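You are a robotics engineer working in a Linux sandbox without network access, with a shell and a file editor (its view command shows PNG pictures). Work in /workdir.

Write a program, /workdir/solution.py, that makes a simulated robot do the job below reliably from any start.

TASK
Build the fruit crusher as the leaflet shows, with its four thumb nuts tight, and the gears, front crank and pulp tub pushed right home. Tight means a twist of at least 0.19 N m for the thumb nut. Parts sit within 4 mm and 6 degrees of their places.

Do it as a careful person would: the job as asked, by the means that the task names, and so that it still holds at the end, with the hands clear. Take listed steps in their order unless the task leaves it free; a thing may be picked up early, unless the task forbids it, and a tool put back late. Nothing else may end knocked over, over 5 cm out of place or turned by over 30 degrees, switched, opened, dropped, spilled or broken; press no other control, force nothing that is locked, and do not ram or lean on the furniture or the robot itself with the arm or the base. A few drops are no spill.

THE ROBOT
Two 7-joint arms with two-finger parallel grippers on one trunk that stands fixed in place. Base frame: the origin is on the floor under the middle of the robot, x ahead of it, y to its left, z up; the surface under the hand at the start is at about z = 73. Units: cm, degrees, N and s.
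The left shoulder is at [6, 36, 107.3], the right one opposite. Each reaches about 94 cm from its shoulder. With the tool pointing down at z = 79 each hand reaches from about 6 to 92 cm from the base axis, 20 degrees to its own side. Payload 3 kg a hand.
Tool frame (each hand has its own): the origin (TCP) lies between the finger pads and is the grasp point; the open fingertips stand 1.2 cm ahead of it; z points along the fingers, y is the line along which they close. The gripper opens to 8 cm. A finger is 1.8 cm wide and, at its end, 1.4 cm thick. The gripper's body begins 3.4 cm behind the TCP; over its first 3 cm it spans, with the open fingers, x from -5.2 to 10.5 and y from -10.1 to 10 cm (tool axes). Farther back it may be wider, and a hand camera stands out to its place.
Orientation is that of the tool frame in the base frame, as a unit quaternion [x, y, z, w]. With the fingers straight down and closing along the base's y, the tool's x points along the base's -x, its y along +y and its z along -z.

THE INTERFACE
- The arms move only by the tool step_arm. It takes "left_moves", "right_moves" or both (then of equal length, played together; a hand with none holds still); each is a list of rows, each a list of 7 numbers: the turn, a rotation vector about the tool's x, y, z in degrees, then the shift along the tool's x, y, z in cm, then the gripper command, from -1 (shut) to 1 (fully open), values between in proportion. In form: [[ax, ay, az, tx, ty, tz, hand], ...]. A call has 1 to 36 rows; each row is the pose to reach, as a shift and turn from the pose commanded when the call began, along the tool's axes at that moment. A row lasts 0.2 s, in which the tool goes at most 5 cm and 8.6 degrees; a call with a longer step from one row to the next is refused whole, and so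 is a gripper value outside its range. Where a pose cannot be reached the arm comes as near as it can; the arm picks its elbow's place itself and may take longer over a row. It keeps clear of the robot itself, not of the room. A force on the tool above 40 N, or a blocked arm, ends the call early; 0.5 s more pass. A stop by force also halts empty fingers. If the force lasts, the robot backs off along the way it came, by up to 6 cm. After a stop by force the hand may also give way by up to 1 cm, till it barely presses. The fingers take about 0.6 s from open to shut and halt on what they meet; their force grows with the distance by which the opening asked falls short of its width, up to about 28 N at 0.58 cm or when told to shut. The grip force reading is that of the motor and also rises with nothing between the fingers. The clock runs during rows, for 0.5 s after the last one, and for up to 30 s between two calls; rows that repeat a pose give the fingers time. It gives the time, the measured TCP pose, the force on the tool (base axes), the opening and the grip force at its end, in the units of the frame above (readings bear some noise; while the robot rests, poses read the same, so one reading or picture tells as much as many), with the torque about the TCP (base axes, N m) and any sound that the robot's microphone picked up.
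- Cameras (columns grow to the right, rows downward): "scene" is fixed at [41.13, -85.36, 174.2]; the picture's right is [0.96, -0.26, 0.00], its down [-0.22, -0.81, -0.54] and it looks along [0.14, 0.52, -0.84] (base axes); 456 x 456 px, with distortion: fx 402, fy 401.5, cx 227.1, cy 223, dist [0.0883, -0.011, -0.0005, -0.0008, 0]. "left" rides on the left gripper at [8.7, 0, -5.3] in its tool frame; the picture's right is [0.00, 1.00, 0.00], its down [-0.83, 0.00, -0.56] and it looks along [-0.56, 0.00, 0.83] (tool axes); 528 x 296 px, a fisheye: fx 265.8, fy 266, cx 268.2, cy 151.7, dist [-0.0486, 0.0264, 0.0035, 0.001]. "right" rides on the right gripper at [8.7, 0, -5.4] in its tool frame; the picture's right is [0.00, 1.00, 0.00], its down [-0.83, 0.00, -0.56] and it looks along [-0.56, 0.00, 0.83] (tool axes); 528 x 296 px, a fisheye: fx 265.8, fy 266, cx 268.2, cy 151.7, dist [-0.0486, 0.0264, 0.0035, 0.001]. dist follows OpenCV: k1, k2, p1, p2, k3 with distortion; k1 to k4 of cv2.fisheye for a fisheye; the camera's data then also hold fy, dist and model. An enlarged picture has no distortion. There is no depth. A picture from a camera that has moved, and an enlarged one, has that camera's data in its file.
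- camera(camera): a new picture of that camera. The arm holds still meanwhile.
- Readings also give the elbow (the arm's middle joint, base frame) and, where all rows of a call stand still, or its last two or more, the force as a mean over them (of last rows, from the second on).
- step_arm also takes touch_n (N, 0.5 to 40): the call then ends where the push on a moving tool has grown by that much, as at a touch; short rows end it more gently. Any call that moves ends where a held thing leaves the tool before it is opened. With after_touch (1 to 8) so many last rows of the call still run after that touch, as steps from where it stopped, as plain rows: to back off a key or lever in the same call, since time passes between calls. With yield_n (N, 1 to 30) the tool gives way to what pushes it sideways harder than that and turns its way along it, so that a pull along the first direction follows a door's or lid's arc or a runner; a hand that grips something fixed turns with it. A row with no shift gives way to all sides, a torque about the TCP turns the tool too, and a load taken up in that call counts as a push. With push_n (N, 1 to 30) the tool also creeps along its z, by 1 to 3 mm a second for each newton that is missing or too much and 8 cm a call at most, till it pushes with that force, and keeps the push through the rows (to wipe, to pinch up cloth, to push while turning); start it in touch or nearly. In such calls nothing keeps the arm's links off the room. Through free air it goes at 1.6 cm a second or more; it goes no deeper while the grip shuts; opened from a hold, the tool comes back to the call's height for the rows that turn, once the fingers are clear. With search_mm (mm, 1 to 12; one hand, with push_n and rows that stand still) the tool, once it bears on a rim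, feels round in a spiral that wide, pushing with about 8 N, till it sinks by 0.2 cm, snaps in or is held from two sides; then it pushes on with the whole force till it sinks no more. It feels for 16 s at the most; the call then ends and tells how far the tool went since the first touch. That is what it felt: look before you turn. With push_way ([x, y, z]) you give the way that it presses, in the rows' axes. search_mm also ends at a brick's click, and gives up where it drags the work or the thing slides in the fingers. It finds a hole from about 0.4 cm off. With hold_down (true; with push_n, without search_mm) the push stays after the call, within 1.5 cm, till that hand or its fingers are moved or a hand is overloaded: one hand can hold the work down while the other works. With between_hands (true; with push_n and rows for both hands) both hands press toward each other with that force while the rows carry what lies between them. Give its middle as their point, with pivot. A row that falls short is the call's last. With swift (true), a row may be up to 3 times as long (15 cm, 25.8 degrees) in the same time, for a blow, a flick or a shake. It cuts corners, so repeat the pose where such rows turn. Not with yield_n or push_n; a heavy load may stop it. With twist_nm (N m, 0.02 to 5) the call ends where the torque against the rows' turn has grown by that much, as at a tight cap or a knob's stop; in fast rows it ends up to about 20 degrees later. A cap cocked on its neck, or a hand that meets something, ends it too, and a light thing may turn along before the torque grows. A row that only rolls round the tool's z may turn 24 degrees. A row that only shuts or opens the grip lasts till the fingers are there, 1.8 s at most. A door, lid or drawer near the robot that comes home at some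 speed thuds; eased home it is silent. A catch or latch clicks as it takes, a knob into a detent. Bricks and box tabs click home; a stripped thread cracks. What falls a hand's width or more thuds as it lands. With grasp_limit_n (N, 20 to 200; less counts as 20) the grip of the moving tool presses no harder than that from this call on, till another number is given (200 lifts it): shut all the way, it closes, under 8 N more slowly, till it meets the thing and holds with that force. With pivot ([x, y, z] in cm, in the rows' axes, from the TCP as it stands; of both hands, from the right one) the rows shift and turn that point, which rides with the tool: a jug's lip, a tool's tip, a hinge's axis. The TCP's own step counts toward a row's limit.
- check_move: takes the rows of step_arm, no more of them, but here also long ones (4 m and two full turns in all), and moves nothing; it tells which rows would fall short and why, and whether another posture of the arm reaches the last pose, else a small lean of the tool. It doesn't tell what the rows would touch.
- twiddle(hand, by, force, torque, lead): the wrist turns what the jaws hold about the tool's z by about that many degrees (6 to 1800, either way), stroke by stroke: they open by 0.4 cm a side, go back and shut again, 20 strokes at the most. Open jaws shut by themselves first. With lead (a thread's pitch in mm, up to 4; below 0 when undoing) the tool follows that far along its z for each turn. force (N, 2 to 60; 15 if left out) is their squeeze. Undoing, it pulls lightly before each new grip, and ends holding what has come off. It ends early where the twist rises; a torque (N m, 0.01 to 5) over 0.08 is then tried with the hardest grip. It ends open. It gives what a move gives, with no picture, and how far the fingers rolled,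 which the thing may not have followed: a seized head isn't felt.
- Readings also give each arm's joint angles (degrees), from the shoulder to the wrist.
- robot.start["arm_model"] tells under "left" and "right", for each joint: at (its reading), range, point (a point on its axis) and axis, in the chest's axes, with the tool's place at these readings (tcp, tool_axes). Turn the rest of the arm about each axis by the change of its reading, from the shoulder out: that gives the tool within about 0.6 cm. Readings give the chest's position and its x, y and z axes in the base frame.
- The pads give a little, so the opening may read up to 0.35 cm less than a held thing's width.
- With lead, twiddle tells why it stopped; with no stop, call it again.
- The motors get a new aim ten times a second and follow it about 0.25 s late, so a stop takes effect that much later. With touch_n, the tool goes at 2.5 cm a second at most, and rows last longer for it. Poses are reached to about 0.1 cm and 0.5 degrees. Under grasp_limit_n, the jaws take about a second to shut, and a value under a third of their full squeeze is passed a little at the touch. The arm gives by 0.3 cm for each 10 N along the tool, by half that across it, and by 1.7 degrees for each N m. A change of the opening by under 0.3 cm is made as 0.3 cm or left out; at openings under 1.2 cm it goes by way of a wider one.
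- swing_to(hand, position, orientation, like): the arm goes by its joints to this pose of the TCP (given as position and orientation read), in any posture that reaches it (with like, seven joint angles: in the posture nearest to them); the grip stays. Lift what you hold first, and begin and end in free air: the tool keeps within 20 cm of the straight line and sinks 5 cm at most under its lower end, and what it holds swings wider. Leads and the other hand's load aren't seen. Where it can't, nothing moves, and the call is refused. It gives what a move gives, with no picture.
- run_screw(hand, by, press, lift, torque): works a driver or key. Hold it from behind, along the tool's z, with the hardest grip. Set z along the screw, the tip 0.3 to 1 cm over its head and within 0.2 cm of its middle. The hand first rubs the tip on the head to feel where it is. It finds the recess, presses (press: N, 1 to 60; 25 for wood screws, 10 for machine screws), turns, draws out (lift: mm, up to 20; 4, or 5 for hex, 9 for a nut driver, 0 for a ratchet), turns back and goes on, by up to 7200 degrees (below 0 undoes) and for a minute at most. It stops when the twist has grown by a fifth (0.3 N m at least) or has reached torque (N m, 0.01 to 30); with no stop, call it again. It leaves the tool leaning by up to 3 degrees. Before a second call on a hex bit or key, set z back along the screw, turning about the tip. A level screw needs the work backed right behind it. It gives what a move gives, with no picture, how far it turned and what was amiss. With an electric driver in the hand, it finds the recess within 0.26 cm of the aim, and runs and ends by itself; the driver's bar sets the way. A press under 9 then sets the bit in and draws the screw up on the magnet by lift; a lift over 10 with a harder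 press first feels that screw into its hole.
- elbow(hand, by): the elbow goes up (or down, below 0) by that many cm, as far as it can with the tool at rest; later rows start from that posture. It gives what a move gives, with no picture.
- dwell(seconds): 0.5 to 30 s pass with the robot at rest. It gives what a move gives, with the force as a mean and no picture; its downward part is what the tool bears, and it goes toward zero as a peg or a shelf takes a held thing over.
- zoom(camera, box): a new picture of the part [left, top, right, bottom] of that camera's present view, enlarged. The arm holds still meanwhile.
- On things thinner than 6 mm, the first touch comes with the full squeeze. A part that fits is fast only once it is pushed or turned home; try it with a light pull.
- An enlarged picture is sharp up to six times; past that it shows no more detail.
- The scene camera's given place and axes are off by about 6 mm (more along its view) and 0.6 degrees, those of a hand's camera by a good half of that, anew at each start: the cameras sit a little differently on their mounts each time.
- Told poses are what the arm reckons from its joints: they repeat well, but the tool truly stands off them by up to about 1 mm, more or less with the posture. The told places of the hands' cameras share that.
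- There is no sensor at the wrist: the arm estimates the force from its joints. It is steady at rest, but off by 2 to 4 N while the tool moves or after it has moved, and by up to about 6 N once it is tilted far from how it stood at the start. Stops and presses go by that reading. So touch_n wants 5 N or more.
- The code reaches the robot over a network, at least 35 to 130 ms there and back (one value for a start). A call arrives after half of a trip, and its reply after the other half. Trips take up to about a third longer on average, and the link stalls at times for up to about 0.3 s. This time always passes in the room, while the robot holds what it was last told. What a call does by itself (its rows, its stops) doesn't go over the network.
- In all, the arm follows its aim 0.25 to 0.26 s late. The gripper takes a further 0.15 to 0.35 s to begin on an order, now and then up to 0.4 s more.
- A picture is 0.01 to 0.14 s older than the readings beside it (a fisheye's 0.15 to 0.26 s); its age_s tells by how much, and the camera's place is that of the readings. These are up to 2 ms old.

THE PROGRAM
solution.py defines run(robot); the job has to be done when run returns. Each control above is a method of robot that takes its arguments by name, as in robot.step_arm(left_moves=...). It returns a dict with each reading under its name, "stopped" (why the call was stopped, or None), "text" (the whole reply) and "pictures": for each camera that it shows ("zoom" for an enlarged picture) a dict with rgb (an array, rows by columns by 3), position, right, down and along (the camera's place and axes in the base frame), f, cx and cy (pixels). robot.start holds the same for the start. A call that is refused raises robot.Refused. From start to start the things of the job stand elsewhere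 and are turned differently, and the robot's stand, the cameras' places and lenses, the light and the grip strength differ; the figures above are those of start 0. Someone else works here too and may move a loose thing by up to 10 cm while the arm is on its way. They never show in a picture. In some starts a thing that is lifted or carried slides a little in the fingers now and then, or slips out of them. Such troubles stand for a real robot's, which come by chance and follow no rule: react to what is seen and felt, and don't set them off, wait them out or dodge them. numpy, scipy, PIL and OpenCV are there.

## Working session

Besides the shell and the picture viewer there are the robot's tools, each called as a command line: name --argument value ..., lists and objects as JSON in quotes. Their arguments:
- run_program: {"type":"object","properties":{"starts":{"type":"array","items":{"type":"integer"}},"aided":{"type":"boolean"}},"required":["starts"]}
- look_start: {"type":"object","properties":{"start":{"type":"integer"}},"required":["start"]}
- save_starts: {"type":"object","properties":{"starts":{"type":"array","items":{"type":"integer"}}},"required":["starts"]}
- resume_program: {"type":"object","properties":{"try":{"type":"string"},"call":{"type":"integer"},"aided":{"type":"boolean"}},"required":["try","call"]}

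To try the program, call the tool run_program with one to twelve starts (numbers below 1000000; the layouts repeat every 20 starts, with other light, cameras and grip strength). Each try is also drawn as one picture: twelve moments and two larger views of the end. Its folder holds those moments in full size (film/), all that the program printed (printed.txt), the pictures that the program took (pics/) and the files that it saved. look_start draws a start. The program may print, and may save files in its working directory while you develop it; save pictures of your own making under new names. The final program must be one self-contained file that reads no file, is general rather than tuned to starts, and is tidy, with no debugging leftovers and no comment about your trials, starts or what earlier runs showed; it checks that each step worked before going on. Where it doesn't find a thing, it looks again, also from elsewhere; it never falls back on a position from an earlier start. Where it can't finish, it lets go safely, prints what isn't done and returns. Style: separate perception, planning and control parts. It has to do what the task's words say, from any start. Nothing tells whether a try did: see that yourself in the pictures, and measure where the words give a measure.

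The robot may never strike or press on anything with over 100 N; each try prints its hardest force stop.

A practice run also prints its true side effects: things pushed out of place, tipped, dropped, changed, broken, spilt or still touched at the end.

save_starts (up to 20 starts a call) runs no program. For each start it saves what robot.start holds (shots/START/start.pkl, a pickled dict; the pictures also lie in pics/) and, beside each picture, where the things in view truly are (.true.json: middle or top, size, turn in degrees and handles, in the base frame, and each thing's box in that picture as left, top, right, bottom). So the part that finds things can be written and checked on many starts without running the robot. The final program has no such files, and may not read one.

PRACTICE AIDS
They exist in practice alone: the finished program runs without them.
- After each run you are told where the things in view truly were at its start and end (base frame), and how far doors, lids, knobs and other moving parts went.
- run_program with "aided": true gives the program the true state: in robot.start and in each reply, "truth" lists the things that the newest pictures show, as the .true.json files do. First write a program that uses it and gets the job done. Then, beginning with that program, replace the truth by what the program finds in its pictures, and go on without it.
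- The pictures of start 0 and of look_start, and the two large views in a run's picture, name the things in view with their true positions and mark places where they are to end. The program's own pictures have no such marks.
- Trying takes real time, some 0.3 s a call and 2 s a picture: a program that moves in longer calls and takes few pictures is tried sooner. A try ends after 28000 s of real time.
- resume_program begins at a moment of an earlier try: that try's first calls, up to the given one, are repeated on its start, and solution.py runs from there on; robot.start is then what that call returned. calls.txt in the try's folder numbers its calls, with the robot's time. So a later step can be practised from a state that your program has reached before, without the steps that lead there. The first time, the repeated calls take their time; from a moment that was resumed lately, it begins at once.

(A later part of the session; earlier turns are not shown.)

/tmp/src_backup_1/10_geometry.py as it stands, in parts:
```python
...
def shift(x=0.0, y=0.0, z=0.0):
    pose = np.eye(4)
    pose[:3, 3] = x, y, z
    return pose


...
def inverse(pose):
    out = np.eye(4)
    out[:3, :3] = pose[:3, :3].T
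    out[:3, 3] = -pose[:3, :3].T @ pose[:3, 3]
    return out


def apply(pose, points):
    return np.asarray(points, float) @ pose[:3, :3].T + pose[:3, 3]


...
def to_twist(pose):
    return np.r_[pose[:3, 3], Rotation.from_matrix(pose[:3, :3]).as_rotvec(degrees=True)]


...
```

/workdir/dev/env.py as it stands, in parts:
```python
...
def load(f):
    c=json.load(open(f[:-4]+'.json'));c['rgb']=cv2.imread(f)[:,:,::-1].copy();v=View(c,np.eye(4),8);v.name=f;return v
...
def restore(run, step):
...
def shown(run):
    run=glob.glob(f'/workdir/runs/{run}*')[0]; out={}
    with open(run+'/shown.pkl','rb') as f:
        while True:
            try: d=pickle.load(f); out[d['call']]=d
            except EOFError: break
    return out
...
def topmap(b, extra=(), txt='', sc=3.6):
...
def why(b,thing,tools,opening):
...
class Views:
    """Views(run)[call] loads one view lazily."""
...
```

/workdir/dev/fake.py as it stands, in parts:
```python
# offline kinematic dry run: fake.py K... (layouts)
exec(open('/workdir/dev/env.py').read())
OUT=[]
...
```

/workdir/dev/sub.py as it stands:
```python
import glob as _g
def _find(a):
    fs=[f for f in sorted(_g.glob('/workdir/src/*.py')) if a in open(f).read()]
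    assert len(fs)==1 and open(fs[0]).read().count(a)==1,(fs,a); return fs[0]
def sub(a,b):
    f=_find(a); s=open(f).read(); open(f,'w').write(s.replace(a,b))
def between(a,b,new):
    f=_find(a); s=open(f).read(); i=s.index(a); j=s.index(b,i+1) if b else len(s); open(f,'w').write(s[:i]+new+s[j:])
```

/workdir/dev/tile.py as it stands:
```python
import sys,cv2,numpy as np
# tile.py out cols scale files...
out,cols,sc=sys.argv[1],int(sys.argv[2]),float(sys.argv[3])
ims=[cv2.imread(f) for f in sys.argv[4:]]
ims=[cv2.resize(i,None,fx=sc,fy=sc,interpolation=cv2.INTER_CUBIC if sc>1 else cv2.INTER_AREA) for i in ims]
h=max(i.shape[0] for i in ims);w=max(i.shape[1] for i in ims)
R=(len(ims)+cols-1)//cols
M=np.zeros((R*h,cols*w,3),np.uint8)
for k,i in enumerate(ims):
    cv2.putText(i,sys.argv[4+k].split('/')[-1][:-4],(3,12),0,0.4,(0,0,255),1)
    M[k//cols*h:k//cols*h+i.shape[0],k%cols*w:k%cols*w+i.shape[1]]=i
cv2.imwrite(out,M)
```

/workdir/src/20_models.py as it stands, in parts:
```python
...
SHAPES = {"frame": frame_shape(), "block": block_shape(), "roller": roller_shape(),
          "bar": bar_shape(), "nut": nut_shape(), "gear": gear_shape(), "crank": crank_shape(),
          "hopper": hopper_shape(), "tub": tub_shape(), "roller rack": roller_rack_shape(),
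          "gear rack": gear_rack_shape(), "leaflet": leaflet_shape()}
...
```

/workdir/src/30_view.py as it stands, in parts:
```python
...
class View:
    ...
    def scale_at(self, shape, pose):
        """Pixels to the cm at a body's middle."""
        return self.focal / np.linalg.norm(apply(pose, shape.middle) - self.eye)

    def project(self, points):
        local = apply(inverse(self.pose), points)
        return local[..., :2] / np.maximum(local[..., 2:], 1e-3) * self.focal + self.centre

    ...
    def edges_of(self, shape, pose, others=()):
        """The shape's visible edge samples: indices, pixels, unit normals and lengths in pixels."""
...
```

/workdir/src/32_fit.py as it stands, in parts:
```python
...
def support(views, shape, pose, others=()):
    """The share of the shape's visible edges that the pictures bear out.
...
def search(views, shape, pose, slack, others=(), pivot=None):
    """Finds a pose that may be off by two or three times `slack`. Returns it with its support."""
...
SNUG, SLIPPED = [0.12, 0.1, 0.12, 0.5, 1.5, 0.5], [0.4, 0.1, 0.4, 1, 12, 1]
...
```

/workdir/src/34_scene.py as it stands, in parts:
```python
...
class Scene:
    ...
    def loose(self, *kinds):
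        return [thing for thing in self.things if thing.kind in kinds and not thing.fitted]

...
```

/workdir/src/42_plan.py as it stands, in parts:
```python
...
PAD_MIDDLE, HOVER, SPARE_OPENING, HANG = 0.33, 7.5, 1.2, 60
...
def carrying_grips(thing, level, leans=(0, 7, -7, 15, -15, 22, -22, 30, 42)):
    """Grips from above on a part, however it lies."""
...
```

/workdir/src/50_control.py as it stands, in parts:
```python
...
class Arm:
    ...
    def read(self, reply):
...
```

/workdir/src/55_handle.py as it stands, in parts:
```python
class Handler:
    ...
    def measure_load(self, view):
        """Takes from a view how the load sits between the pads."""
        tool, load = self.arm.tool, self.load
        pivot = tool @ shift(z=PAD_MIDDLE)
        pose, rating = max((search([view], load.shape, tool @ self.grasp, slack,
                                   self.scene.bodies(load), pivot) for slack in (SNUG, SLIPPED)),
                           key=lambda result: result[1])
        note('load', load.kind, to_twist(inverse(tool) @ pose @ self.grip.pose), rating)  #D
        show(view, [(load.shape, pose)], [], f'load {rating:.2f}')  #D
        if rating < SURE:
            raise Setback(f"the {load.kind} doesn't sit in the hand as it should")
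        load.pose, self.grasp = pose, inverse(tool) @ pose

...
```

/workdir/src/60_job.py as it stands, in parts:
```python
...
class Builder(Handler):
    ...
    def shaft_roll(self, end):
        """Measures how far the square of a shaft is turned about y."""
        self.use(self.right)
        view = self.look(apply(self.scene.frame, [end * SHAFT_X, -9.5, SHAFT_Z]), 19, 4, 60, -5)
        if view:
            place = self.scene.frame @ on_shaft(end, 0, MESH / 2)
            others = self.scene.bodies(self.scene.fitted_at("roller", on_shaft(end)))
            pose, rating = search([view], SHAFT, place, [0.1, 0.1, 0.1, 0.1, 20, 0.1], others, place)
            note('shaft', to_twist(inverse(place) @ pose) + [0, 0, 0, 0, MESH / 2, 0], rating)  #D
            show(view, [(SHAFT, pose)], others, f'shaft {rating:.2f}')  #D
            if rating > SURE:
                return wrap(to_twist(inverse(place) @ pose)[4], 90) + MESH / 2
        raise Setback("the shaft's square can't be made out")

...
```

```bash
cd /workdir && for r in runs/04[0-58]*/ runs/03[6-9]*/; do [ -f $r/log.txt ] || continue; x=$(sed -n '/===== 15/,/===== 16/p' $r/log.txt | grep -a -B12 -m1 'inspect crank' | grep -a "touch_n': 30\|slide\|inspect" | sed "s/.*touch_n': 30} p [^]]*\] //; s/ M .* w / w /; s/ j \[[^]]*\]//; s/^\[[^]]*\] //; s/(right hand.*//" | tr '\n' '|' | tr -s ' '); [ -n "$x" ] && echo "$(basename $r | cut -c10-) $x"; done | cut -c1-210
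```

```text
221 slide [-0.01 0.07 -0. 0.03 -0.4 -0.33] |slide [-0.01 -0.15 0.01 -0.03 0.17 0. ] |F [ -0.2 -14.7 -0.5] w 2.09 g 25.1 |slide [ 0.02 -0.42 -0.03 -0.22 0.33 -0.31] |inspect crank [-2.64 -9.07 11.66 0.04 84.29 0
223 slide [ 0.02 0.02 -0.09 -0.17 -0.54 -0.03] |slide [ 0.04 -0.09 0.05 0.06 0.2 -0.13] |F [ -0.7 -12.6 3.6] w 2.07 g 37.9 |slide [-0.04 -0.39 0.06 0.06 0.19 -0.21] |inspect crank [-2.53 -9.01 11.57 0.85 85.09 
227 slide [0.04 0.03 0.01 0.04 0.09 0.22] |slide [-0.05 -0.09 0.01 0. 0.1 -0.35] |F [ 0.2 -10.4 -1.9] w 2.11 g 24.0 |slide [-0.14 -0.33 0.03 -0.4 -0.47 -0.24] |inspect crank [-2.56 -8.98 11.56 0.2 74.96 -0.26] 
234 slide [-0.01 0.06 -0.03 -0.24 0.18 0.06] |slide [-0.03 -0.22 -0.03 -0.01 -0.23 -0.12] |F [ 2.1 -15. -3.3] w 2.08 g 32.2 |slide [-0.14 -0.45 0.18 -0.67 -0.06 -0.23] |inspect crank [-2.59 -9. 11.51 0.73 85.8 
238 slide [ 0.01 -0.36 0.15 -0.16 0.14 -0.2 ] |inspect crank [-2.47 -9. 11.68 0.48 72.24 0.04] 0.725|
239 slide [ 0.01 -0.02 -0.08 -0.26 0.41 0.29] |slide [ 0. -0.01 -0.05 0.06 0.08 0.19] |F [ 1.5 -16.2 -2.5] w 2.09 g 41.9 |slide [ 0.03 -0.68 0.16 0.15 -0.56 -0.79] |inspect crank [-2.59 -9.49 11.67 0.8 83.83 -1
250 slide [ 0.02 0. 0.06 0.17 0.37 -0.28] |slide [-0.01 -0.13 -0.01 0.25 -0.36 -0.29] stopped in row 9 |F [ -2.6 -15.1 5.1] w 2.06 g 36.2 |slide [ 0.04 -0.53 0.05 0.04 0.04 0.21] |inspect crank [-2.63 -9.11 11.
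252 slide [-0.04 -0.03 0. -0.02 -0.11 0.19] |slide [ 0.02 -0.16 0.01 -0.03 -0.11 0.03] |F [ 2.4 -22.4 -3.5] w 2.1 g 27.1 |slide [-0.14 -0.59 0.12 -0.78 0.14 -0.33] |inspect crank [-2.52 -9.44 11.56 -0.75 83.54 
256 slide [ 0.04 -0.01 -0.01 -0.24 -0.13 -0.08] |slide [-0.05 -0.07 -0.05 0.16 -0.37 -0.11] |F [ -3.3 -18.9 0.9] w 2.09 g 26.0 |slide [ 0.04 -0.69 -0.05 -0.24 0.52 -0.08] |inspect crank [-2.54 -9.41 11.63 0.54 
257 slide [-0.02 -0.02 -0.04 -0. -0.12 -0.06] |slide [-0.02 -0.09 -0.01 0.32 0.37 -0. ] |F [ 2.7 -14.3 -1.7] w 2.11 g 27.4 |slide [ 0.03 -0.6 -0.09 -0.49 -0.28 -0.03] |inspect crank [-2.54 -9.37 11.63 1. 83.74 
258 slide [-0.06 -0.01 -0.07 -0.14 0.07 -0.12] |slide [ 0.04 -0.03 -0. 0.11 -0.33 -0.14] |F [ -0.6 -20.6 1. ] w 2.11 g 40.5 |slide [ 0.06 -0.56 0.14 -0.07 -0.33 -0.46] |inspect crank [-2.51 -8.56 11.47 -0.53 10
259 slide [-0.07 -0.05 -0.1 0.14 -0.1 0.03] |slide [ 0.04 -0.14 -0.01 -0.36 0.06 -0.1 ] |F [ 1.8 -16. -3.4] w 2.07 g 38.0 |slide [-0.06 -0.69 -0.09 -0.13 0.14 -0.28] |inspect crank [-2.63 -9.3 11.65 0.05 84.17 
260 slide [ 0.02 -0.03 0. -0.02 -0.13 0.02] |slide [ 0. -0.1 -0.03 -0.02 0.03 0.02] |F [ -0.8 -17.3 0.2] w 2.07 g 34.2 |slide [-0.05 -0.41 0. -0.38 0.2 -0.52] |inspect crank [-2.61 -9.08 11.66 -0.22 84.54 0.27]
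166 slide [ 0.04 -0.01 -0.02 -0.1 -0. -0.01] |slide [-0.05 -0.1 -0.02 -0.1 -0. -0.01] |F [ 0.9 -11.9 -5. ] w 2.11 g 32.4 |slide [ 0.02 -0.32 -0.08 -0.19 -0.08 -0.01] |inspect crank [-2.59 -9.12 11.7 1.14 76.09 
173 slide [-0.04 0. -0.07 -0.38 0.35 -0.05] |slide [ 0.04 -0.08 -0.01 -0.06 0.18 -0.15] |F [ 0.2 -15.5 -1.8] w 2.07 g 28.1 |slide [ 0.02 -0.52 -0.09 0.5 -0.55 -0.18] |inspect crank [-2.5 -9.26 11.61 0.8 75.07 -
176 slide [-0.04 0.01 0.09 0.18 -0.09 0.16] |slide [ 0.02 -0.22 0.01 0.17 -0.08 0.08] |F [ -0.4 -20. 3.5] w 2.07 g 41.9 |slide [ 0.14 -0.57 0.02 -1. 0.72 -0.33] |inspect crank [-2.58 -9.12 11.53 -0.53 83.05 0.0
179 slide [ 0. 0.01 -0.02 -0.1 -0.04 0.06] |slide [ 0.01 -0.07 -0.08 -0.1 -0.04 0.06] |F [ 2.7 -12.5 -2.7] w 2.09 g 25.8 |slide [ 0.03 -0.53 -0.1 -0.29 -0.04 -0.33] |inspect crank [-2.64 -9.26 11.64 0.38 86.75 
180 slide [ 0.03 -0.03 0.04 -0.25 -0.31 0.09] |slide [ 0.01 -0.12 0.02 -0.02 0.26 -0.09] |F [ 2.9 -14.4 2.4] w 2.09 g 35.0 |slide [ 0.02 -0.47 0.02 -0.12 0.18 -0.41] |inspect crank [-2.66 -9.1 11.54 0.25 85.64 
184 slide [ 0.06 -0.05 0.07 0.08 0.48 -0.15] |slide [ 0. -0.15 0.05 0. -0.41 -0.06] |F [ -0.5 -20.5 3.3] w 2.08 g 33.5 |slide [ 0.03 -0.69 0.04 -0.34 -0.25 -0.28] |inspect crank [-2.61 -9.28 11.65 1.23 82.72 -1
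192 slide [-0.03 0.02 -0.03 0.36 -0.24 0.44] |slide [-0.11 -0.19 0.02 -0.4 0. -0.07] |F [ -1.6 -17.7 -4. ] w 2.07 g 34.4 |slide [-0.16 -0.52 0.06 -0.66 0.09 -0.3 ] |inspect crank [-2.54 -8.99 11.56 -0.22 78.39 
182 slide [ 0. -0.01 0.03 -0.1 -0.05 -0.26] |slide [-0.02 -0.1 0.07 0.09 -0.05 0.05] |F [ -1.5 -14.2 6.6] w 2.08 g 33.2 |slide [ 0.02 -0.28 0.05 0.01 0.03 0.05] |inspect crank [-2.62 -8.93 11.63 -0.1 74.77 -0.1
188 slide [ 0.04 0.02 -0.03 -0.12 -0.26 -0.08] |slide [-0.04 -0.04 -0.03 -0.12 -0.26 -0.16] |F [ 0. -9.6 -2.9] w 2.09 g 27.9 |slide [ 0. -0.3 -0.05 -0.33 0.48 0.34] |inspect crank [-2.53 -9.17 11.72 1.28 74.56 
189 slide [-0.05 -0.46 -0.04 -0.02 -0.41 -0.07] |inspect crank [-2.6 -8.97 11.47 0.86 88.17 -1.14] 0.791|
190 slide [ 0.03 0. 0. -0.1 -0.01 0.22] |slide [-0.04 -0.2 0.08 0.45 0.23 -0.07] |F [ -1.8 -15. 3.9] w 2.08 g 32.8 |slide [ 0.03 -0.28 0.08 -0.47 -0.02 -0.41] |inspect crank [-2.6 -8.92 11.57 1.24 83.03 -1.48] 
195 slide [-0.07 0.04 0.01 -0.4 0.15 0.04] |slide [ 0.04 -0.08 0.01 -0.08 -0.33 0.02] |F [ 0. -15.3 1.6] w 2.08 g 37.5 |slide [-0.02 -0.52 -0.02 -0.12 0.16 -0.46] |inspect crank [-2.56 -9.18 11.64 0.95 83.41 -0
198 slide [0.01 0.06 0.03 0.4 0.13 0.3 ] |slide [ 0.01 -0.07 -0.03 -0.19 -0.11 0.02] |F [-2.9 -9.6 0.3] w 2.08 g 30.7 |slide [-0.01 -0.18 -0.04 -0.13 -0.03 -0.31] |inspect crank [-2.48 -8.84 11.62 1.09 83.47 0.
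205 slide [ 0.01 -0.03 0.03 0.08 0.19 0.21] |slide [ 0. -0.2 0.04 -0.43 0.02 0. ] |F [ -3. -18.5 3.2] w 2.06 g 39.0 |slide [-0.02 -0.48 0.09 0.04 -0.47 -0.36] |inspect crank [-2.54 -9.09 11.63 -0.35 81.8 -0.1 ]
```

```bash
cd /workdir && R=runs/048_start258; ls $R/o06[4-9]*.jpg | tr '\n' ' '; python3 dev/tile.py view/c258.png 3 0.8 $R/o0646.jpg $R/o0651.jpg $R/o0654.jpg $R/o0662.jpg $(ls $R/o06[89]*.jpg $R/o070*.jpg | sed -n '2p;4p')
```

```text
runs/048_start258/o0640.jpg runs/048_start258/o0646.jpg runs/048_start258/o0651.jpg runs/048_start258/o0654.jpg runs/048_start258/o0662.jpg runs/048_start258/o0665.jpg runs/048_start258/o0668.jpg runs/048_start258/o0681.jpg runs/048_start258/o0684.jpg runs/048_start258/o0697.jpg 
```

View /workdir/view/c258.png

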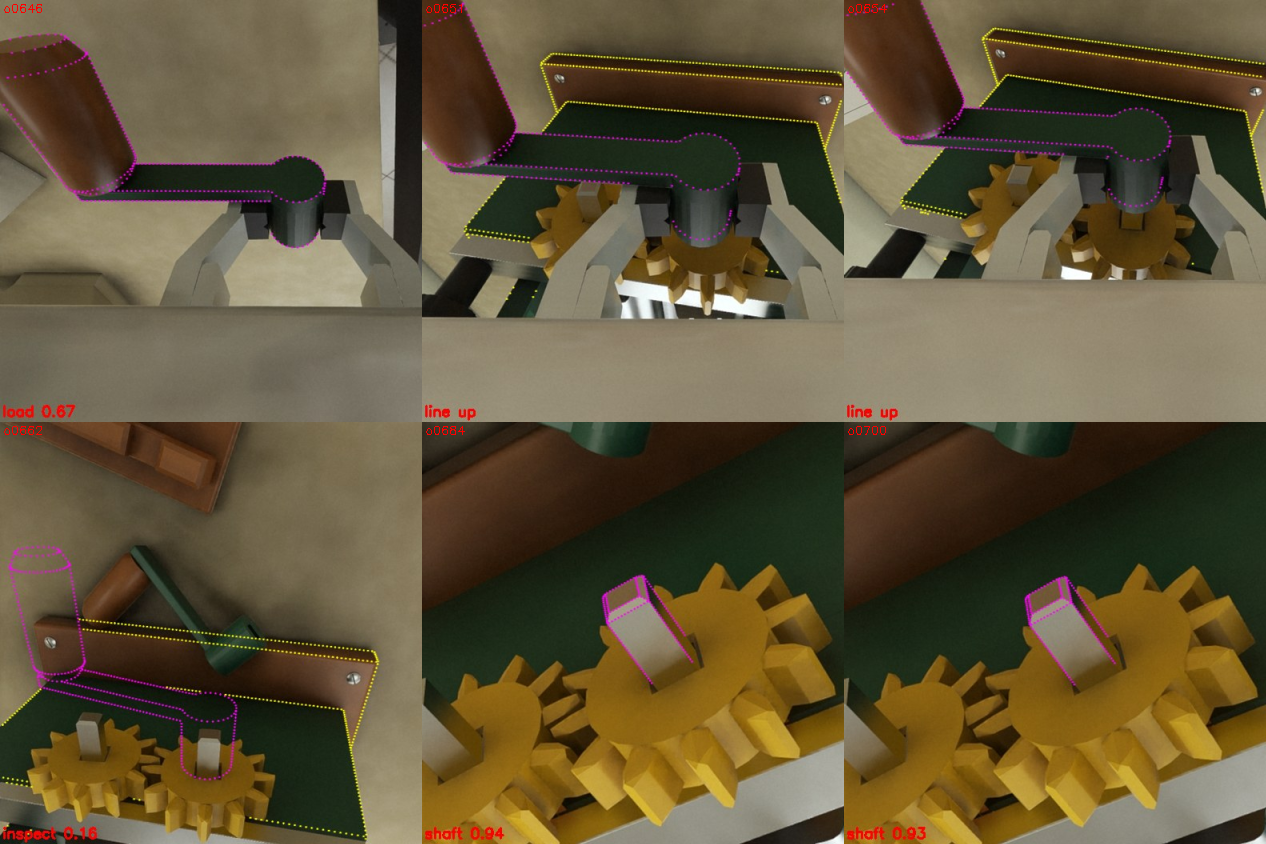

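```bash
cd /workdir && cat dev/env.py | head -60; cat > /tmp/t.py <<'E'
exec(open('/workdir/dev/env.py').read())
run='048_start258'; V=Views(run)
sh=[]
with open(f'/workdir/runs/{run}/shown.pkl','rb') as f:
    try:
        while 1: sh.append(pickle.load(f))
    except EOFError: pass
S={(d['call'],d['txt'].split()[0]):d for d in sh}
g0=inverse(V[646].tool)@S[646,'load']['items'][0][1]
for c in (651,654):
    v=V[c]; d=S[c,'line']; others=[(SHAPES['frame'],d['items'][1][1])]+[(SHAPES[k],T) for k,T in d['others']]
    piv=v.tool@shift(z=PAD_MIDDLE); p0=v.tool@g0
    print(c,'at old grasp',support([v],SHAPES['crank'],p0,others),'at found',support([v],SHAPES['crank'],d['items'][0][1],others))
    for sl in (SNUG,SLIPPED):
        for fn in (fit,search):
            p,r=fn([v],SHAPES['crank'],p0,sl,others,piv); print(fn.__name__,to_twist(inverse(v.tool)@p@inverse(g0)).round(2),round(r,3))
ims=[]
for c in (646,651):
    v=V[c]; px=v.project(apply(v.tool@g0,[0,-1.5,0])); s=v.scale_at(SHAPES['crank'],v.tool@g0); h=int(s*3.2)
    im=v.rgb[int(px[1])-h:int(px[1])+h,int(px[0])-h:int(px[0])+h,::-1]; im=cv2.resize((np.sqrt(im/255.)*255).astype(np.uint8),(600,600),interpolation=cv2.INTER_CUBIC)
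    for q in v.edges_of(SHAPES['crank'],v.tool@g0)[1]: cv2.circle(im,tuple(((q-[int(px[0])-h,int(px[1])-h]+.5)*300/h).astype(int)),1,(255,0,255),-1)
    ims.append(im)
cv2.imwrite('/workdir/view/c258b.png',np.hstack(ims))
E
python3 /tmp/t.py
```

```text
import os
os.environ['OMP_NUM_THREADS']=os.environ['OPENBLAS_NUM_THREADS']='1'
import json,sys,glob,time,pickle
for _f in sorted(glob.glob('/workdir/src/*.py')): exec(compile(open(_f).read(),_f,'exec'))
np.set_printoptions(suppress=True,linewidth=160)
def load(f):
    c=json.load(open(f[:-4]+'.json'));c['rgb']=cv2.imread(f)[:,:,::-1].copy();v=View(c,np.eye(4),8);v.name=f;return v
def draw(v,items,sc=1.0,txt=None):
    im=cv2.resize(v.rgb[:,:,::-1],None,fx=sc,fy=sc,interpolation=cv2.INTER_CUBIC if sc>1 else cv2.INTER_AREA)
    for k,(sh,T) in enumerate(items):
        _,px,_,_=v.edges_of(sh,T,[o for j,o in enumerate(items) if j!=k])
        for p in px: cv2.circle(im,tuple(np.round(((p+.5)*sc-.5)*16).astype(int)),8,(255,0,255),-1,cv2.LINE_AA,4)
    if txt: cv2.putText(im,txt,(3,14),0,0.45,(0,0,255),1)
    return im
def tile(ims,cols,out):
    ims=list(ims)
    while len(ims)%cols: ims.append(np.zeros_like(ims[0]))
    cv2.imwrite(out,np.vstack([np.hstack(ims[i:i+cols]) for i in range(0,len(ims),cols)]))
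def loadrun(run):
    run=run if '/' in run else glob.glob(f'/workdir/runs/{run}*')[0]
    recs=[]
    with open(run+'/views.pkl','rb') as f:
        while True:
            try: recs.append(pickle.load(f))
            except EOFError: break
    files=sorted(glob.glob(run+'/pics/*_zoom.png'),key=lambda f:int(f.split('/')[-1].split('_')[0]))[-len(recs):]
    out=[]
    for f,r in zip(files,recs):
        v=load(f); v.__dict__.update(r); v.screens=hand_bodies(v.tool,v.opening)[:3]; v.pose=v.corrected(r['correction'] if r['correction'].shape==(6,) else np.zeros(6)); out.append(v)
    return out
def note(*a): pass
NAMES={'bearing block':'block','fluted roller':'roller','gear':'gear','keeper bar':'bar','crank':'crank','hopper':'hopper','pulp tub':'tub','thumb nut':'nut'}
def truth(start):
    seen={}
    for f in glob.glob(f'/workdir/shots/{start%20}/pics/*.true.json'):
        for t in json.load(open(f))['things']: seen[(t['name'],tuple(t['centre']))]=(NAMES[t['name']],np.array(t['centre']),t['yaw'])
    return list(seen.values())
FRAMES=[(60,-20),(60,-15),(45,-10),(60,-10),(60,-15),(55,-15),(65,-15),(50,-10),(55,-5),(55,-5),(55,-5),(60,-5),(45,-5),(60,-25),(55,-10),(60,-20),(60,-5),(75,-15),(45,-25),(65,-25)]
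def survey_views(run):
    V=loadrun(run); fr=np.load(os.path.dirname(V[0].name)+'/../frame.npy'); fr=shift(*fr[:3,3])@turn(Z,heading(fr[:3,0])); out=[]
    for side in ('left','right'):
        W=[v for v in V if v.side==side]; pads=[v for v in W if v.opening<7]; k=W.index(pads[-1]); fv=[v for v in W[k+1:k+5] if v.focal>505]
        c,f=calibrate(fv,pads,fr)
        for v in W:
            if v not in pads: v.pose=v.corrected(c); out.append(v)
    return out,f
def show(*a): pass
def keep_view(*a): pass
class FakeRobot: pass
def restore(run, step):
    d=pickle.load(open(sorted(glob.glob(f'/workdir/runs/{run}*/state_{step:02d}_*.pkl'))[-1],'rb'))
    r=FakeRobot(); r.start=dict(d['start'],pictures=d['pics']); b=Builder(r)
    for a in (b.left,b.right): a.__dict__.update(d['arms'][a.side]); b.frames[a]=d['frames'][a.side]
    b.arm,b.scene.level,b.headroom=getattr(b,d['arm']),d['level'],d['headroom']
    for t in d['things']: b.scene.things.append(Thing(t['kind'],t['pose'])); b.scene.things[-1].__dict__.update(t)
    b.headroom=b.headroom or 6.5
    b.scene.footprints = d.get('footprints', np.vstack([apply(t.pose, t.shape.corners)[:, :2] for t in b.scene.things]))
    return b
def shown(run):
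    run=glob.glob(f'/workdir/runs/{run}*')[0]; out={}
651 at old grasp 0.30142251965391975 at found 0.7038037297581579
fit [ 0.07 -0.03 -0.07 -0.43 -0.43 -0.07] 0.371
search [-0.07  0.09  0.09 -2.84  2.14  1.5 ] 0.59
fit [ 0.08 -0.03 -0.08 -0.66 -0.34 -0.24] 0.371
search [-0.3  -0.04  0.32 -2.16  2.77  2.14] 0.704
654 at old grasp 0.34622413625002546 at found 0.6963879687376384
fit [ 0.08 -0.03 -0.07 -0.42 -0.25 -0.01] 0.368
search [-0.18 -0.02  0.2  -2.72  1.43  1.13] 0.674
fit [ 0.09 -0.03 -0.08 -0.61 -0.18 -0.19] 0.363
search [-0.27 -0.04  0.3  -2.34  2.53  1.85] 0.694
```

View /workdir/view/c258b.png

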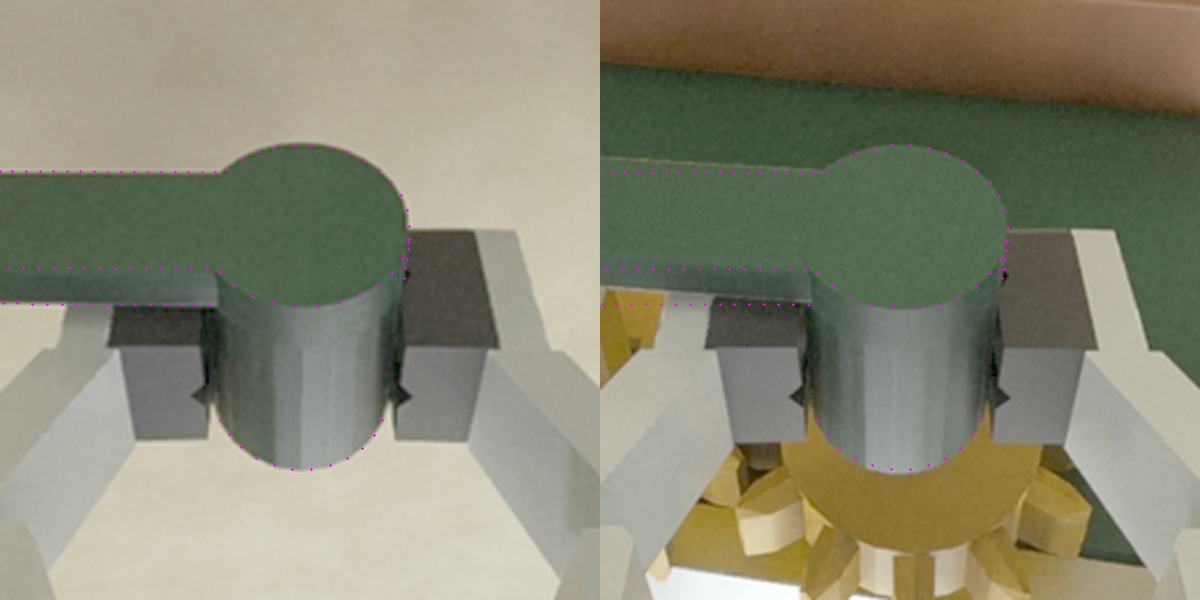

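```bash
cd /workdir && sed -n '60,$p' dev/env.py; cat > /tmp/t.py <<'E'
exec(open('/workdir/dev/env.py').read())
for path in sorted(glob.glob('/workdir/runs/04[0-58]*/shown.pkl')+glob.glob('/workdir/runs/03[6-9]*/shown.pkl')):
    run=path.split('/')[-2]; sh=[]
    with open(path,'rb') as f:
        try:
            while 1: sh.append(pickle.load(f))
        except EOFError: pass
    sh=[d for d in sh if d['items'][0][0]=='crank' and d['txt'].split()[0] in('load','line')]
    lines=[d for d in sh if d['txt']=='line up']
    if not lines: continue
    V=Views(run); first=[d for d in sh if d['call']<lines[0]['call']][-1]
    g0=inverse(V[first['call']].tool)@first['items'][0][1]
    d=lines[-1]; v=V[d['call']]; others=[(SHAPES['frame'],d['items'][1][1])]+[(SHAPES[k],T) for k,T in d['others']]
    piv=v.tool@shift(z=PAD_MIDDLE); p0=v.tool@g0; out=[run[9:],to_twist(inverse(v.tool)@d['items'][0][1]@inverse(g0)).round(2)]
    for sl in (SNUG,SLIPPED):
        sl=list(sl); sl[3]=6
        p,r=search([v],SHAPES['crank'],p0,sl,others,piv); out+=[to_twist(inverse(v.tool)@p@inverse(g0)).round(2),round(r,2)]
    print(*out)
E
python3 /tmp/t.py | tr -s ' '; grep -a 'make out\|likenesses' runs/048_start258/log.txt | head -4 | cut -c1-400
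```

```text
    run=glob.glob(f'/workdir/runs/{run}*')[0]; out={}
    with open(run+'/shown.pkl','rb') as f:
        while True:
            try: d=pickle.load(f); out[d['call']]=d
            except EOFError: break
    return out
def srun(k): return f'{24+k//10:03d}_start{100+k}'
def topmap(b, extra=(), txt='', sc=3.6):
    im=np.full((int(90*sc),int(130*sc),3),255,np.uint8)
    P=lambda p:np.round(np.c_[(58-p[:,1])*sc,(102-p[:,0])*sc]).astype(np.int32)
    col={'block':(0,120,255),'nut':(0,0,0),'gear':(0,200,230),'frame':(0,130,0),'crank':(0,130,0)}
    for a in (b.left,b.right):
        for r in (27,80): cv2.circle(im,tuple(P(a.kinematics.shoulder[None])[0].tolist()),int(r*sc),(255,200,200) if a is b.left else (200,200,255),1,cv2.LINE_AA)
    for t in b.scene.things:
        for s in t.shape.solids: cv2.polylines(im,[cv2.convexHull(P(apply(t.pose,s)))],True,col.get(t.kind,(110,110,110)),1,cv2.LINE_AA)
    for sh,T,c in extra:
        for s in sh.solids: cv2.polylines(im,[cv2.convexHull(P(apply(T,s)))],True,c,1,cv2.LINE_AA)
    cv2.putText(im,txt,(3,16),0,0.55,(0,0,255),1); cv2.rectangle(im,(0,0),im.shape[1::-1],(0,0,0))
    return im
def why(b,thing,tools,opening):
    out=[]
    for a in (b.left,b.right):
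        J,r=a.kinematics.solve(tools); out.append(f'{a.side[0]}{r.round().astype(int)}')
    worst={}
    for tool in tools:
        for nm,body in zip(('fin','fin','palm','wrist'),hand_bodies(tool,opening)):
            h=bounds(*body)[0][2]-b.scene.level
            if h<(0 if nm=='fin' else .5): worst[nm,'table']=h
            for t in b.scene.things:
                if t is not thing:
                    c=Obstacles(0,[(t.shape,t.pose)]).clearance([body],.2,False)
                    if c<.2: worst[nm,t.kind]=min(c,worst.get((nm,t.kind),9))
    return ' '.join(out)+' '+' '.join(f'{a}-{k}:{c:.1f}' for (a,k),c in worst.items())
class Views:
    """Views(run)[call] loads one view lazily."""
    def __init__(s,run):
        run=glob.glob(f'/workdir/runs/{run}*')[0]; recs=[]
        with open(run+'/views.pkl','rb') as f:
            while True:
                try: recs.append(pickle.load(f))
                except EOFError: break
        files=sorted(glob.glob(run+'/pics/*_zoom.png'),key=lambda f:int(f.split('/')[-1].split('_')[0]))[-len(recs):]
        s.d={r['call']:(f,r) for f,r in zip(files,recs)}
    def between(s,a,b): return [c for c in s.d if a<=c<=b]
    def __getitem__(s,c):
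        f,r=s.d[c]; v=load(f); v.__dict__.update(r); v.screens=hand_bodies(v.tool,v.opening)[:3]; v.pose=v.corrected(r['correction']); return v
166 [ 0.03 -0.04 -0.08 -4.39 -1.21 -0.73] [-0.02 -0.04 -0.04 -4.1 -0.77 -0.21] 0.69 [ 0.04 -0.04 -0.08 -4.44 -1.17 -0.79] 0.7
173 [ 0.01 0. 0.01 -0.17 -0.27 -0.53] [-0. -0. 0.02 -0.12 -0.18 -0.42] 0.73 [ 0. 0. 0.02 -0.12 -0.19 -0.43] 0.72
176 [-0.01 0.01 0.01 -0.17 -0.04 -0.42] [-0.01 0.01 0.02 -0.11 -0. -0.35] 0.57 [-0.01 0.01 0.02 -0.13 -0.03 -0.39] 0.57
179 [ 0. 0.05 -0.01 -0.07 -0.3 -0.5 ] [-0.01 0.09 0. 0.07 0.46 -0.07] 0.55 [-0.27 0.01 0.33 1.86 2.82 1.91] 0.67
180 [ 0.04 0.03 0.01 -0.35 -0.37 -0.61] [ 0.03 0.03 0.02 -0.21 -0.2 -0.37] 0.61 [ 0.03 0.03 0.01 -0.27 -0.3 -0.49] 0.61
184 [-0.04 0.06 -0. 0.14 -0.08 -0.08] [-0.05 0.05 0.01 0.2 -0.15 -0.06] 0.59 [-0.06 0.05 0.01 0.26 -0.01 0.03] 0.57
192 [-0.07 0.01 0.04 -0.12 -0.3 -0.65] [-0. 0. 0. 0.01 -0.09 -0.29] 0.66 [-0.02 -0. 0.01 -0.05 -0.15 -0.43] 0.69
182 [-0.04 0.04 0.03 0.27 -0.11 -0.05] [-0.03 0.04 0.03 0.23 -0.19 -0.13] 0.6 [-0.04 0.04 0.03 0.29 -0.06 -0. ] 0.6
188 [ 0.02 0.02 -0. -0.73 0.26 -0.97] [ 0. 0.03 0.01 -0.36 0.17 -0.63] 0.67 [ 0. 0.03 0.01 -0.35 0.18 -0.6 ] 0.68
189 [-0.02 -0. 0.02 0.29 -0.31 0.02] [-0.03 -0. 0.02 0.25 -0.25 -0.03] 0.75 [-0.05 0. 0.03 0.31 -0.42 -0.13] 0.73
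190 [ 0.01 0.01 -0. -0.01 -0.19 -0.34] [-0. 0.01 0.01 0.09 -0.09 -0.17] 0.64 [ 0.02 0.01 -0.01 -0.03 -0.25 -0.37] 0.67
195 [-0. 0.05 0.03 0.2 0.37 -0.04] [0.01 0.04 0.03 0.21 0.43 0.2 ] 0.56 [-0.01 0.04 0.04 0.28 0.56 0.35] 0.55
198 [-0.04 0.02 0.04 0.4 0.3 0.06] [-0.03 0.01 0.03 0.28 0.2 -0.08] 0.68 [-0.04 0.01 0.03 0.35 0.27 -0.01] 0.68
205 [ 0.03 0.03 -0.02 -0.16 -0.34 -0.9 ] [ 0.03 0.03 -0.01 -0.14 -0.05 -0.58] 0.59 [ 0.09 0.01 -0.06 -0.53 -0.39 -0.84] 0.61
221 [-0.04 0. 0.02 0.44 0.31 -0.01] [-0.02 0. 0.01 0.34 0.13 -0.12] 0.6 [-0.04 0. 0.02 0.48 0.3 0.03] 0.58
223 [-0.05 -0.01 0.03 -0.12 -0.22 -0.23] [-0.05 -0.01 0.03 -0.08 -0.13 -0.14] 0.58 [-0.05 -0.01 0.03 -0.08 0.02 -0.04] 0.58
227 [-0.02 -0.01 0.03 0.01 -0. 0.31] [-0.04 -0.01 0.04 -0.06 -0.03 0.22] 0.79 [-0.04 -0.01 0.04 -0.07 -0.02 0.21] 0.79
234 [-0.08 -0. 0.05 0. -0.81 -0.32] [-0.03 0. 0.04 0.09 -0.78 -0.01] 0.59 [-0.07 -0. 0.05 0.02 -0.77 -0.24] 0.61
238 [-0.01 0.04 -0.02 0.34 -0.8 -0.45] [-0.02 0.03 -0.01 0.4 -0.5 -0.09] 0.6 [-0. 0.03 -0.02 0.26 -0.68 -0.36] 0.6
239 [ 0.01 0.04 0.01 -0.38 -0.11 -0.69] [-0. 0.04 0.02 -0.32 -0.02 -0.58] 0.72 [ 0. 0.04 0.02 -0.35 -0.05 -0.62] 0.73
250 [ 0.06 0.01 -0.01 -0.08 -0.02 -0.1 ] [ 0.03 0.02 0.01 0.17 0.16 -0.01] 0.62 [ 0.06 0.01 -0.01 -0.09 -0.02 -0.1 ] 0.65
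252 [ 0.01 0. -0. -0.26 0.34 -0.01] [ 0.02 0. -0.01 -0.23 0.31 0.08] 0.79 [ 0.03 0. -0.01 -0.22 0.35 0.13] 0.78
256 [-0.01 0.01 0.02 -0.26 -0.24 -0.66] [-0.04 0.02 0.05 0.05 0.08 -0.26] 0.7 [-0.03 0.02 0.05 0.03 0.01 -0.33] 0.68
257 [ 0.02 0.04 0.01 0.06 0.07 -0.27] [ 0.01 0.04 0.01 0.11 0.09 -0.19] 0.77 [ 0.02 0.04 0.01 0.08 0.07 -0.25] 0.77
258 [-0.3 -0.04 0.34 -2.1 2.96 2.24] [-0.03 -0.03 0. -4.06 -0.28 -0.09] 0.68 [-0.28 -0.04 0.31 -2.22 2.67 1.98] 0.7
259 [-0.01 0.01 0.02 -0.32 -0.29 -0.36] [-0.02 0.01 0.02 -0.31 -0.22 -0.3 ] 0.65 [-0. 0.01 0.01 -0.38 -0.25 -0.28] 0.66
260 [-0.01 0. 0.02 -0.14 -0.2 -0.49] [-0.05 0.02 0.06 0.25 0.59 0.16] 0.6 [-0.03 0.02 0.04 0.11 0.46 0.01] 0.59
[379 895s] likenesses nut [([20.8, 7.2, 74.2], 0.48), ([34.7, 4.2, 77.8], 0.46), ([18.9, 6.6, 74.2], 0.46), ([21.0, 7.2, 75.8], 0.45)]
[382 904s] likenesses nut [([21.1, 6.6, 74.2], 0.8), ([32.9, -8.4, 77.7], 0.68), ([21.5, 6.5, 75.8], 0.66), ([35.0, 4.0, 77.8], 0.56)]
[393 919s] likenesses nut [([21.1, 6.6, 74.2], 0.87), ([21.0, 6.7, 75.9], 0.61), ([21.1, 6.8, 77.4], 0.47), ([22.8, 6.8, 74.4], 0.33)]
[393 922s] make out nut [([21.1, 6.6, 74.2], [0.02, 0.96, 0.27], 0.84, True), ([21.1, 6.6, 74.2], [0.13, 0.96, 0.27], 0.83, True), ([22.8, 6.8, 74.6], [-0.12, 0.96, -0.26], 0.41, True), ([20.5, 6.8, 75.6], [0.08, 0.96, 0.25], 0.32, True)]
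```

```bash
cd /workdir && sed -i 's/sl=list(sl); sl\[3\]=6/sl=np.multiply(sl,[1,1,1,8,1,0.15])/' /tmp/t.py && python3 /tmp/t.py | tr -s ' ' | sed 's/ \[[^]]*\]//'; grep -a 'make out crank' runs/048_start258/log.txt | head -2 | cut -c1-400
python3 - <<'E'
import re,glob,numpy as np
np.set_printoptions(suppress=True,precision=2)
for f in sorted(glob.glob('/workdir/runs/04*/log.txt')+glob.glob('/workdir/runs/03[6-9]*/log.txt')):
    prev=None
    for l in open(f,errors='ignore'):
        if ' action ' in l: prev=np.zeros(6); first=True
        m=re.search(r'\[(\d+) .* load (\w+) \[([^]]*)\] ([\d.]+)',l)
        if m and prev is not None:
            t=np.array(m[3].split(),float); d=t-prev
            if m[2]!='roller' and (np.abs(d[:3]).max()>0.25 or np.abs(d[3:]).max()>3.5): print(f.split('/')[3],m[1],m[2],'first' if first else '',d,m[4])
            prev=t; first=False
E
```

```text
166 [-0.02 -0.05 -0.04 -4.11 -0.78 -0.2 ] 0.69 [-0.06 -0.04 0. -3.81 -0.34 0.17] 0.66
173 [-0.03 0. 0.04 0.08 0.22 -0.04] 0.69 [-0.02 0. 0.04 0.04 0.11 -0.12] 0.69
176 [-0.04 0.01 0.04 0.1 0.25 -0.01] 0.58 [-0.04 0.01 0.04 0.07 0.24 -0.05] 0.58
179 [-0.01 0.09 0. 0.1 0.5 -0.01] 0.57 [-0.01 0.08 0.01 0.11 0.51 0.02] 0.57
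180 [ 0.01 0.03 0.04 -0.06 0.14 -0.02] 0.65 [ 0.01 0.03 0.03 -0.08 0.1 -0.08] 0.64
184 [-0.06 0.05 0.01 0.24 -0.11 -0. ] 0.58 [-0.06 0.05 0.01 0.24 -0.11 -0.01] 0.59
192 [ 0.02 0. -0.01 0.12 0.01 -0.01] 0.62 [ 0.02 0. -0.01 0.1 -0. -0.05] 0.61
182 [-0.03 0.04 0.03 0.23 -0.1 -0.05] 0.59 [-0.04 0.04 0.03 0.29 -0.04 0.01] 0.59
188 [-0.03 0.03 0.03 -0.05 0.56 -0.02] 0.61 [-0.03 0.03 0.03 -0.07 0.57 -0.07] 0.62
189 [-0.03 -0. 0.02 0.23 -0.26 -0.06] 0.74 [-0.05 0. 0.03 0.32 -0.42 -0.1 ] 0.73
190 [-0.01 0.01 0.02 0.16 0.03 -0.02] 0.67 [-0.01 0.01 0.02 0.16 0.04 -0.06] 0.62
195 [0.01 0.05 0.02 0.18 0.36 0.01] 0.57 [0. 0.05 0.03 0.21 0.41 0.07] 0.56
198 [-0.04 0.01 0.03 0.33 0.28 0. ] 0.68 [-0.04 0.01 0.03 0.32 0.26 -0.02] 0.66
205 [ 0.06 0.01 -0.03 -0.13 0. -0.1 ] 0.6 [ 0.06 0.01 -0.03 -0.18 -0. -0.16] 0.6
221 [-0.04 0. 0.02 0.44 0.23 0. ] 0.6 [-0.04 0. 0.02 0.47 0.31 -0.01] 0.6
223 [-0.06 -0.01 0.04 -0.02 0. -0. ] 0.59 [-0.06 -0.01 0.04 -0.03 -0.02 -0.03] 0.58
227 [-0.08 -0.02 0.06 -0.25 -0.01 -0.08] 0.79 [-0.06 -0.02 0.05 -0.18 -0.03 0.05] 0.79
234 [-0.04 -0. 0.04 0.1 -0.95 -0.02] 0.62 [-0.03 -0. 0.04 0.11 -1.12 0.03] 0.64
238 [-0.02 0.03 -0.01 0.38 -0.38 0.07] 0.58 [-0.02 0.03 -0.02 0.35 -0.51 -0.06] 0.6
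239 [-0.05 0.04 0.07 0.06 0.41 -0.04] 0.69 [-0.05 0.04 0.07 0.05 0.43 -0.08] 0.7
250 [ 0.03 0.03 0.02 0.25 0.13 -0. ] 0.6 [ 0.06 0.01 -0.01 -0.03 0.06 -0. ] 0.65
252 [ 0.01 0.01 0. -0.27 0.31 0.01] 0.8 [ 0.01 0. -0. -0.27 0.35 0.02] 0.8
256 [-0.05 0.02 0.07 0.22 0.31 -0.02] 0.69 [-0.05 0.02 0.07 0.21 0.3 -0.06] 0.69
257 [-0. 0.04 0.02 0.22 0.17 -0.01] 0.76 [ 0. 0.04 0.02 0.2 0.18 -0.04] 0.77
258 [-0.04 -0.03 0.01 -4. -0.18 0. ] 0.7 [-0.03 -0.02 0.02 -3.98 -0.14 -0.11] 0.67
259 [-0.03 0.01 0.03 -0.21 -0.02 -0.08] 0.65 [-0.02 0. 0.02 -0.26 -0.1 -0.06] 0.65
260 [-0.04 0.02 0.05 0.14 0.49 0.09] 0.6 [-0.03 0.02 0.03 0.05 0.37 -0.04] 0.59
[681 1967s] make out crank [([41.4, -36.5, 75.7], [-0.22, 0.0, -0.97], 0.74, True), ([41.4, -36.5, 75.6], [-0.22, -0.0, -0.98], 0.73, True), ([41.4, -36.4, 75.3], [-0.21, -0.04, -0.98], 0.58, True), ([50.0, -37.4, 74.2], [-0.02, 0.09, -1.0], 0.32, False)]
[697 2002s] make out crank [([41.4, -36.5, 75.7], [-0.22, 0.0, -0.97], 0.69, True), ([41.3, -36.3, 74.5], [-0.05, -0.01, -1.0], 0.48, False), ([50.0, -37.4, 74.3], [-0.01, 0.09, -1.0], 0.31, False), ([51.7, -35.6, 74.0], [0.04, -0.03, -1.0], 0.27, False)]
036_start166 246 bar first [-0.02 -0.01  0.26 -0.04 -0.4   0.07] 0.884
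036_start166 522 crank  [ 0.02 -0.03 -0.07 -4.36 -1.3  -0.77] 0.744
036_start178 321 bar first [ -0.14   0.02   0.42   0.13 -13.19  -0.35] 0.894
036_start178 340 bar first [  0.03   0.01   0.33   0.09 -13.48  -0.15] 0.867
036_start178 358 bar first [ -0.19   0.03   0.41   0.89 -13.26   0.45] 0.922
036_start178 376 bar first [ -0.1    0.01   0.32   0.16 -13.89  -0.17] 0.921
036_start178 394 bar first [  0.02   0.01   0.34  -0.31 -14.16  -0.44] 0.917
036_start178 412 bar first [ -0.07   0.02   0.32  -0.22 -13.97  -0.45] 0.893
036_start179 264 bar  [ 0.27  0.    0.13 -0.2  -4.4  -0.02] 0.866
036_start180 315 bar first [-0.29 -0.05  0.14 -1.22  0.46 -0.43] 0.97
036_start180 635 hopper  [-0.27  0.   -0.02 -0.22  0.69  0.05] 0.872
036_start184 107 block  [0.01 0.01 0.36 0.31 0.26 0.13] 0.913
036_start184 134 block  [ 0.01  0.    0.27  0.01  0.1  -0.19] 0.922
037_start186 294 bar first [-0.28  0.01 -0.02  0.39 -1.31 -0.07] 0.965
037_start186 498 nut first [-0.21 -0.02  0.27  0.68 -5.79 -0.98] 0.889
037_start186 524 nut first [-0.27  0.01  0.37  0.84 -5.11  2.67] 0.883
037_start186 550 nut first [-0.03 -0.    0.27  0.8  -4.65  2.63] 0.929
037_start195 122 block  [ 0.02 -0.01  0.38  0.24 -1.57  0.06] 0.922
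041_start220 295 bar first [-0.26  0.    0.11 -1.2  -0.01 -0.13] 0.95
041_start221 574 hopper  [ 0.02 -0.01  0.43 -0.97  0.16  0.03] 0.876
041_start227 704 hopper first [ 0.34 -0.    0.09 -0.44  0.16 -0.15] 0.869
041_start227 709 hopper  [-0.28  0.    0.7  -1.72  0.1   0.07] 0.816
041_start239 283 bar first [-0.36  0.02  0.06  2.28  0.49  0.72] 0.924
041_start239 288 bar  [ 0.49 -0.01  0.    0.67 -1.24  0.23] 0.9
046_start240 522 bar first [-0.32 -0.    0.05 -0.77 -0.16 -0.61] 0.964
046_start241 398 bar first [-0.04 -0.04  0.29 -0.01 -1.51 -0.34] 0.882
046_start245 558 nut first [0.01 0.04 1.   0.01 0.09 0.61] 0.914
046_start246 147 block  [ 0.04  0.   -0.12  0.14 -3.76 -0.04] 0.891
046_start246 150 block  [-0.05 -0.01  0.11  0.07  3.64  0.17] 0.923
046_start246 174 block  [ 0.04  0.   -0.1   0.19 -3.62  0.12] 0.899
046_start246 177 block  [-0.03  0.    0.1  -0.21  3.72 -0.12] 0.932
048_start250 291 bar first [-0.29 -0.   -0.03  0.59  1.82  0.21] 0.948
048_start251 317 bar first [-0.38  0.01  0.08  0.11  1.37 -0.09] 0.89
048_start252 490 nut first [-0.1  -0.31 -0.09 -0.89 -1.31  0.61] 0.323
048_start256 279 bar first [-0.42 -0.    0.07 -1.18  0.45 -0.67] 0.951
048_start257 189 block first [ 0.06 -0.01  0.13  0.09  6.04 -0.09] 0.882
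048_start258 651 crank  [-0.3  -0.03  0.32 -2.15  2.78  2.15] 0.704
048_start260 319 bar  [-0.05 -0.01 -0.26  0.1   2.6  -0.15] 0.836
```

```bash
cd /workdir && python3 - <<'E'
exec(open('dev/sub.py').read())
sub('''        """Takes from a view how the load sits between the pads."""
        tool, load = self.arm.tool, self.load
        pivot = tool @ shift(z=PAD_MIDDLE)
        pose, rating = max((search([view], load.shape, tool @ self.grasp, slack,
''','''        """Takes from a view how the load sits between the pads. A crank's hub can roll there."""
        tool, load = self.arm.tool, self.load
        pivot = tool @ shift(z=PAD_MIDDLE)
        give = np.array([1, 1, 1, 8, 1, 0.2] if load.kind == "crank" else 1)
        pose, rating = max((search([view], load.shape, tool @ self.grasp, give * slack,
''')
E
cat > /tmp/t.py <<'E'
exec(open('/workdir/dev/env.py').read())
run='048_start258'; b=restore(run,15); t=b.scene.loose('crank')[0]
t.pose=[d for d in shown(run).values() if d['txt']=='made out' and d['items'][0][0]=='crank'][0]['items'][0][1]
print(t.pose.round(2))
G=carrying_grips(t,b.scene.level); print(len(G))
for g in G:
    tool=t.pose@g.pose
    w=why(b,t,[tool,tool@shift(z=-HOVER),shift(z=10)@tool],g.width+1.2)
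    if w.count(':')<=1: print(apply(g.pose,[0,0,.33]).round(1),g.width,tool[:3,2].round(2),tool[:3,0].round(1),w[w.index(' r['):])
cv2.imwrite('/workdir/view/m.png',topmap(b,sc=6))
E
python3 /tmp/t.py | tr -s ' ' | head -50
```

```text
[[ 0.7 -0.7 -0.16 41.43]
 [ -0.68 -0.72 0.15 -36.48]
 [ -0.22 0. -0.97 75.68]
 [ 0. 0. 0. 1. ]]
162
```

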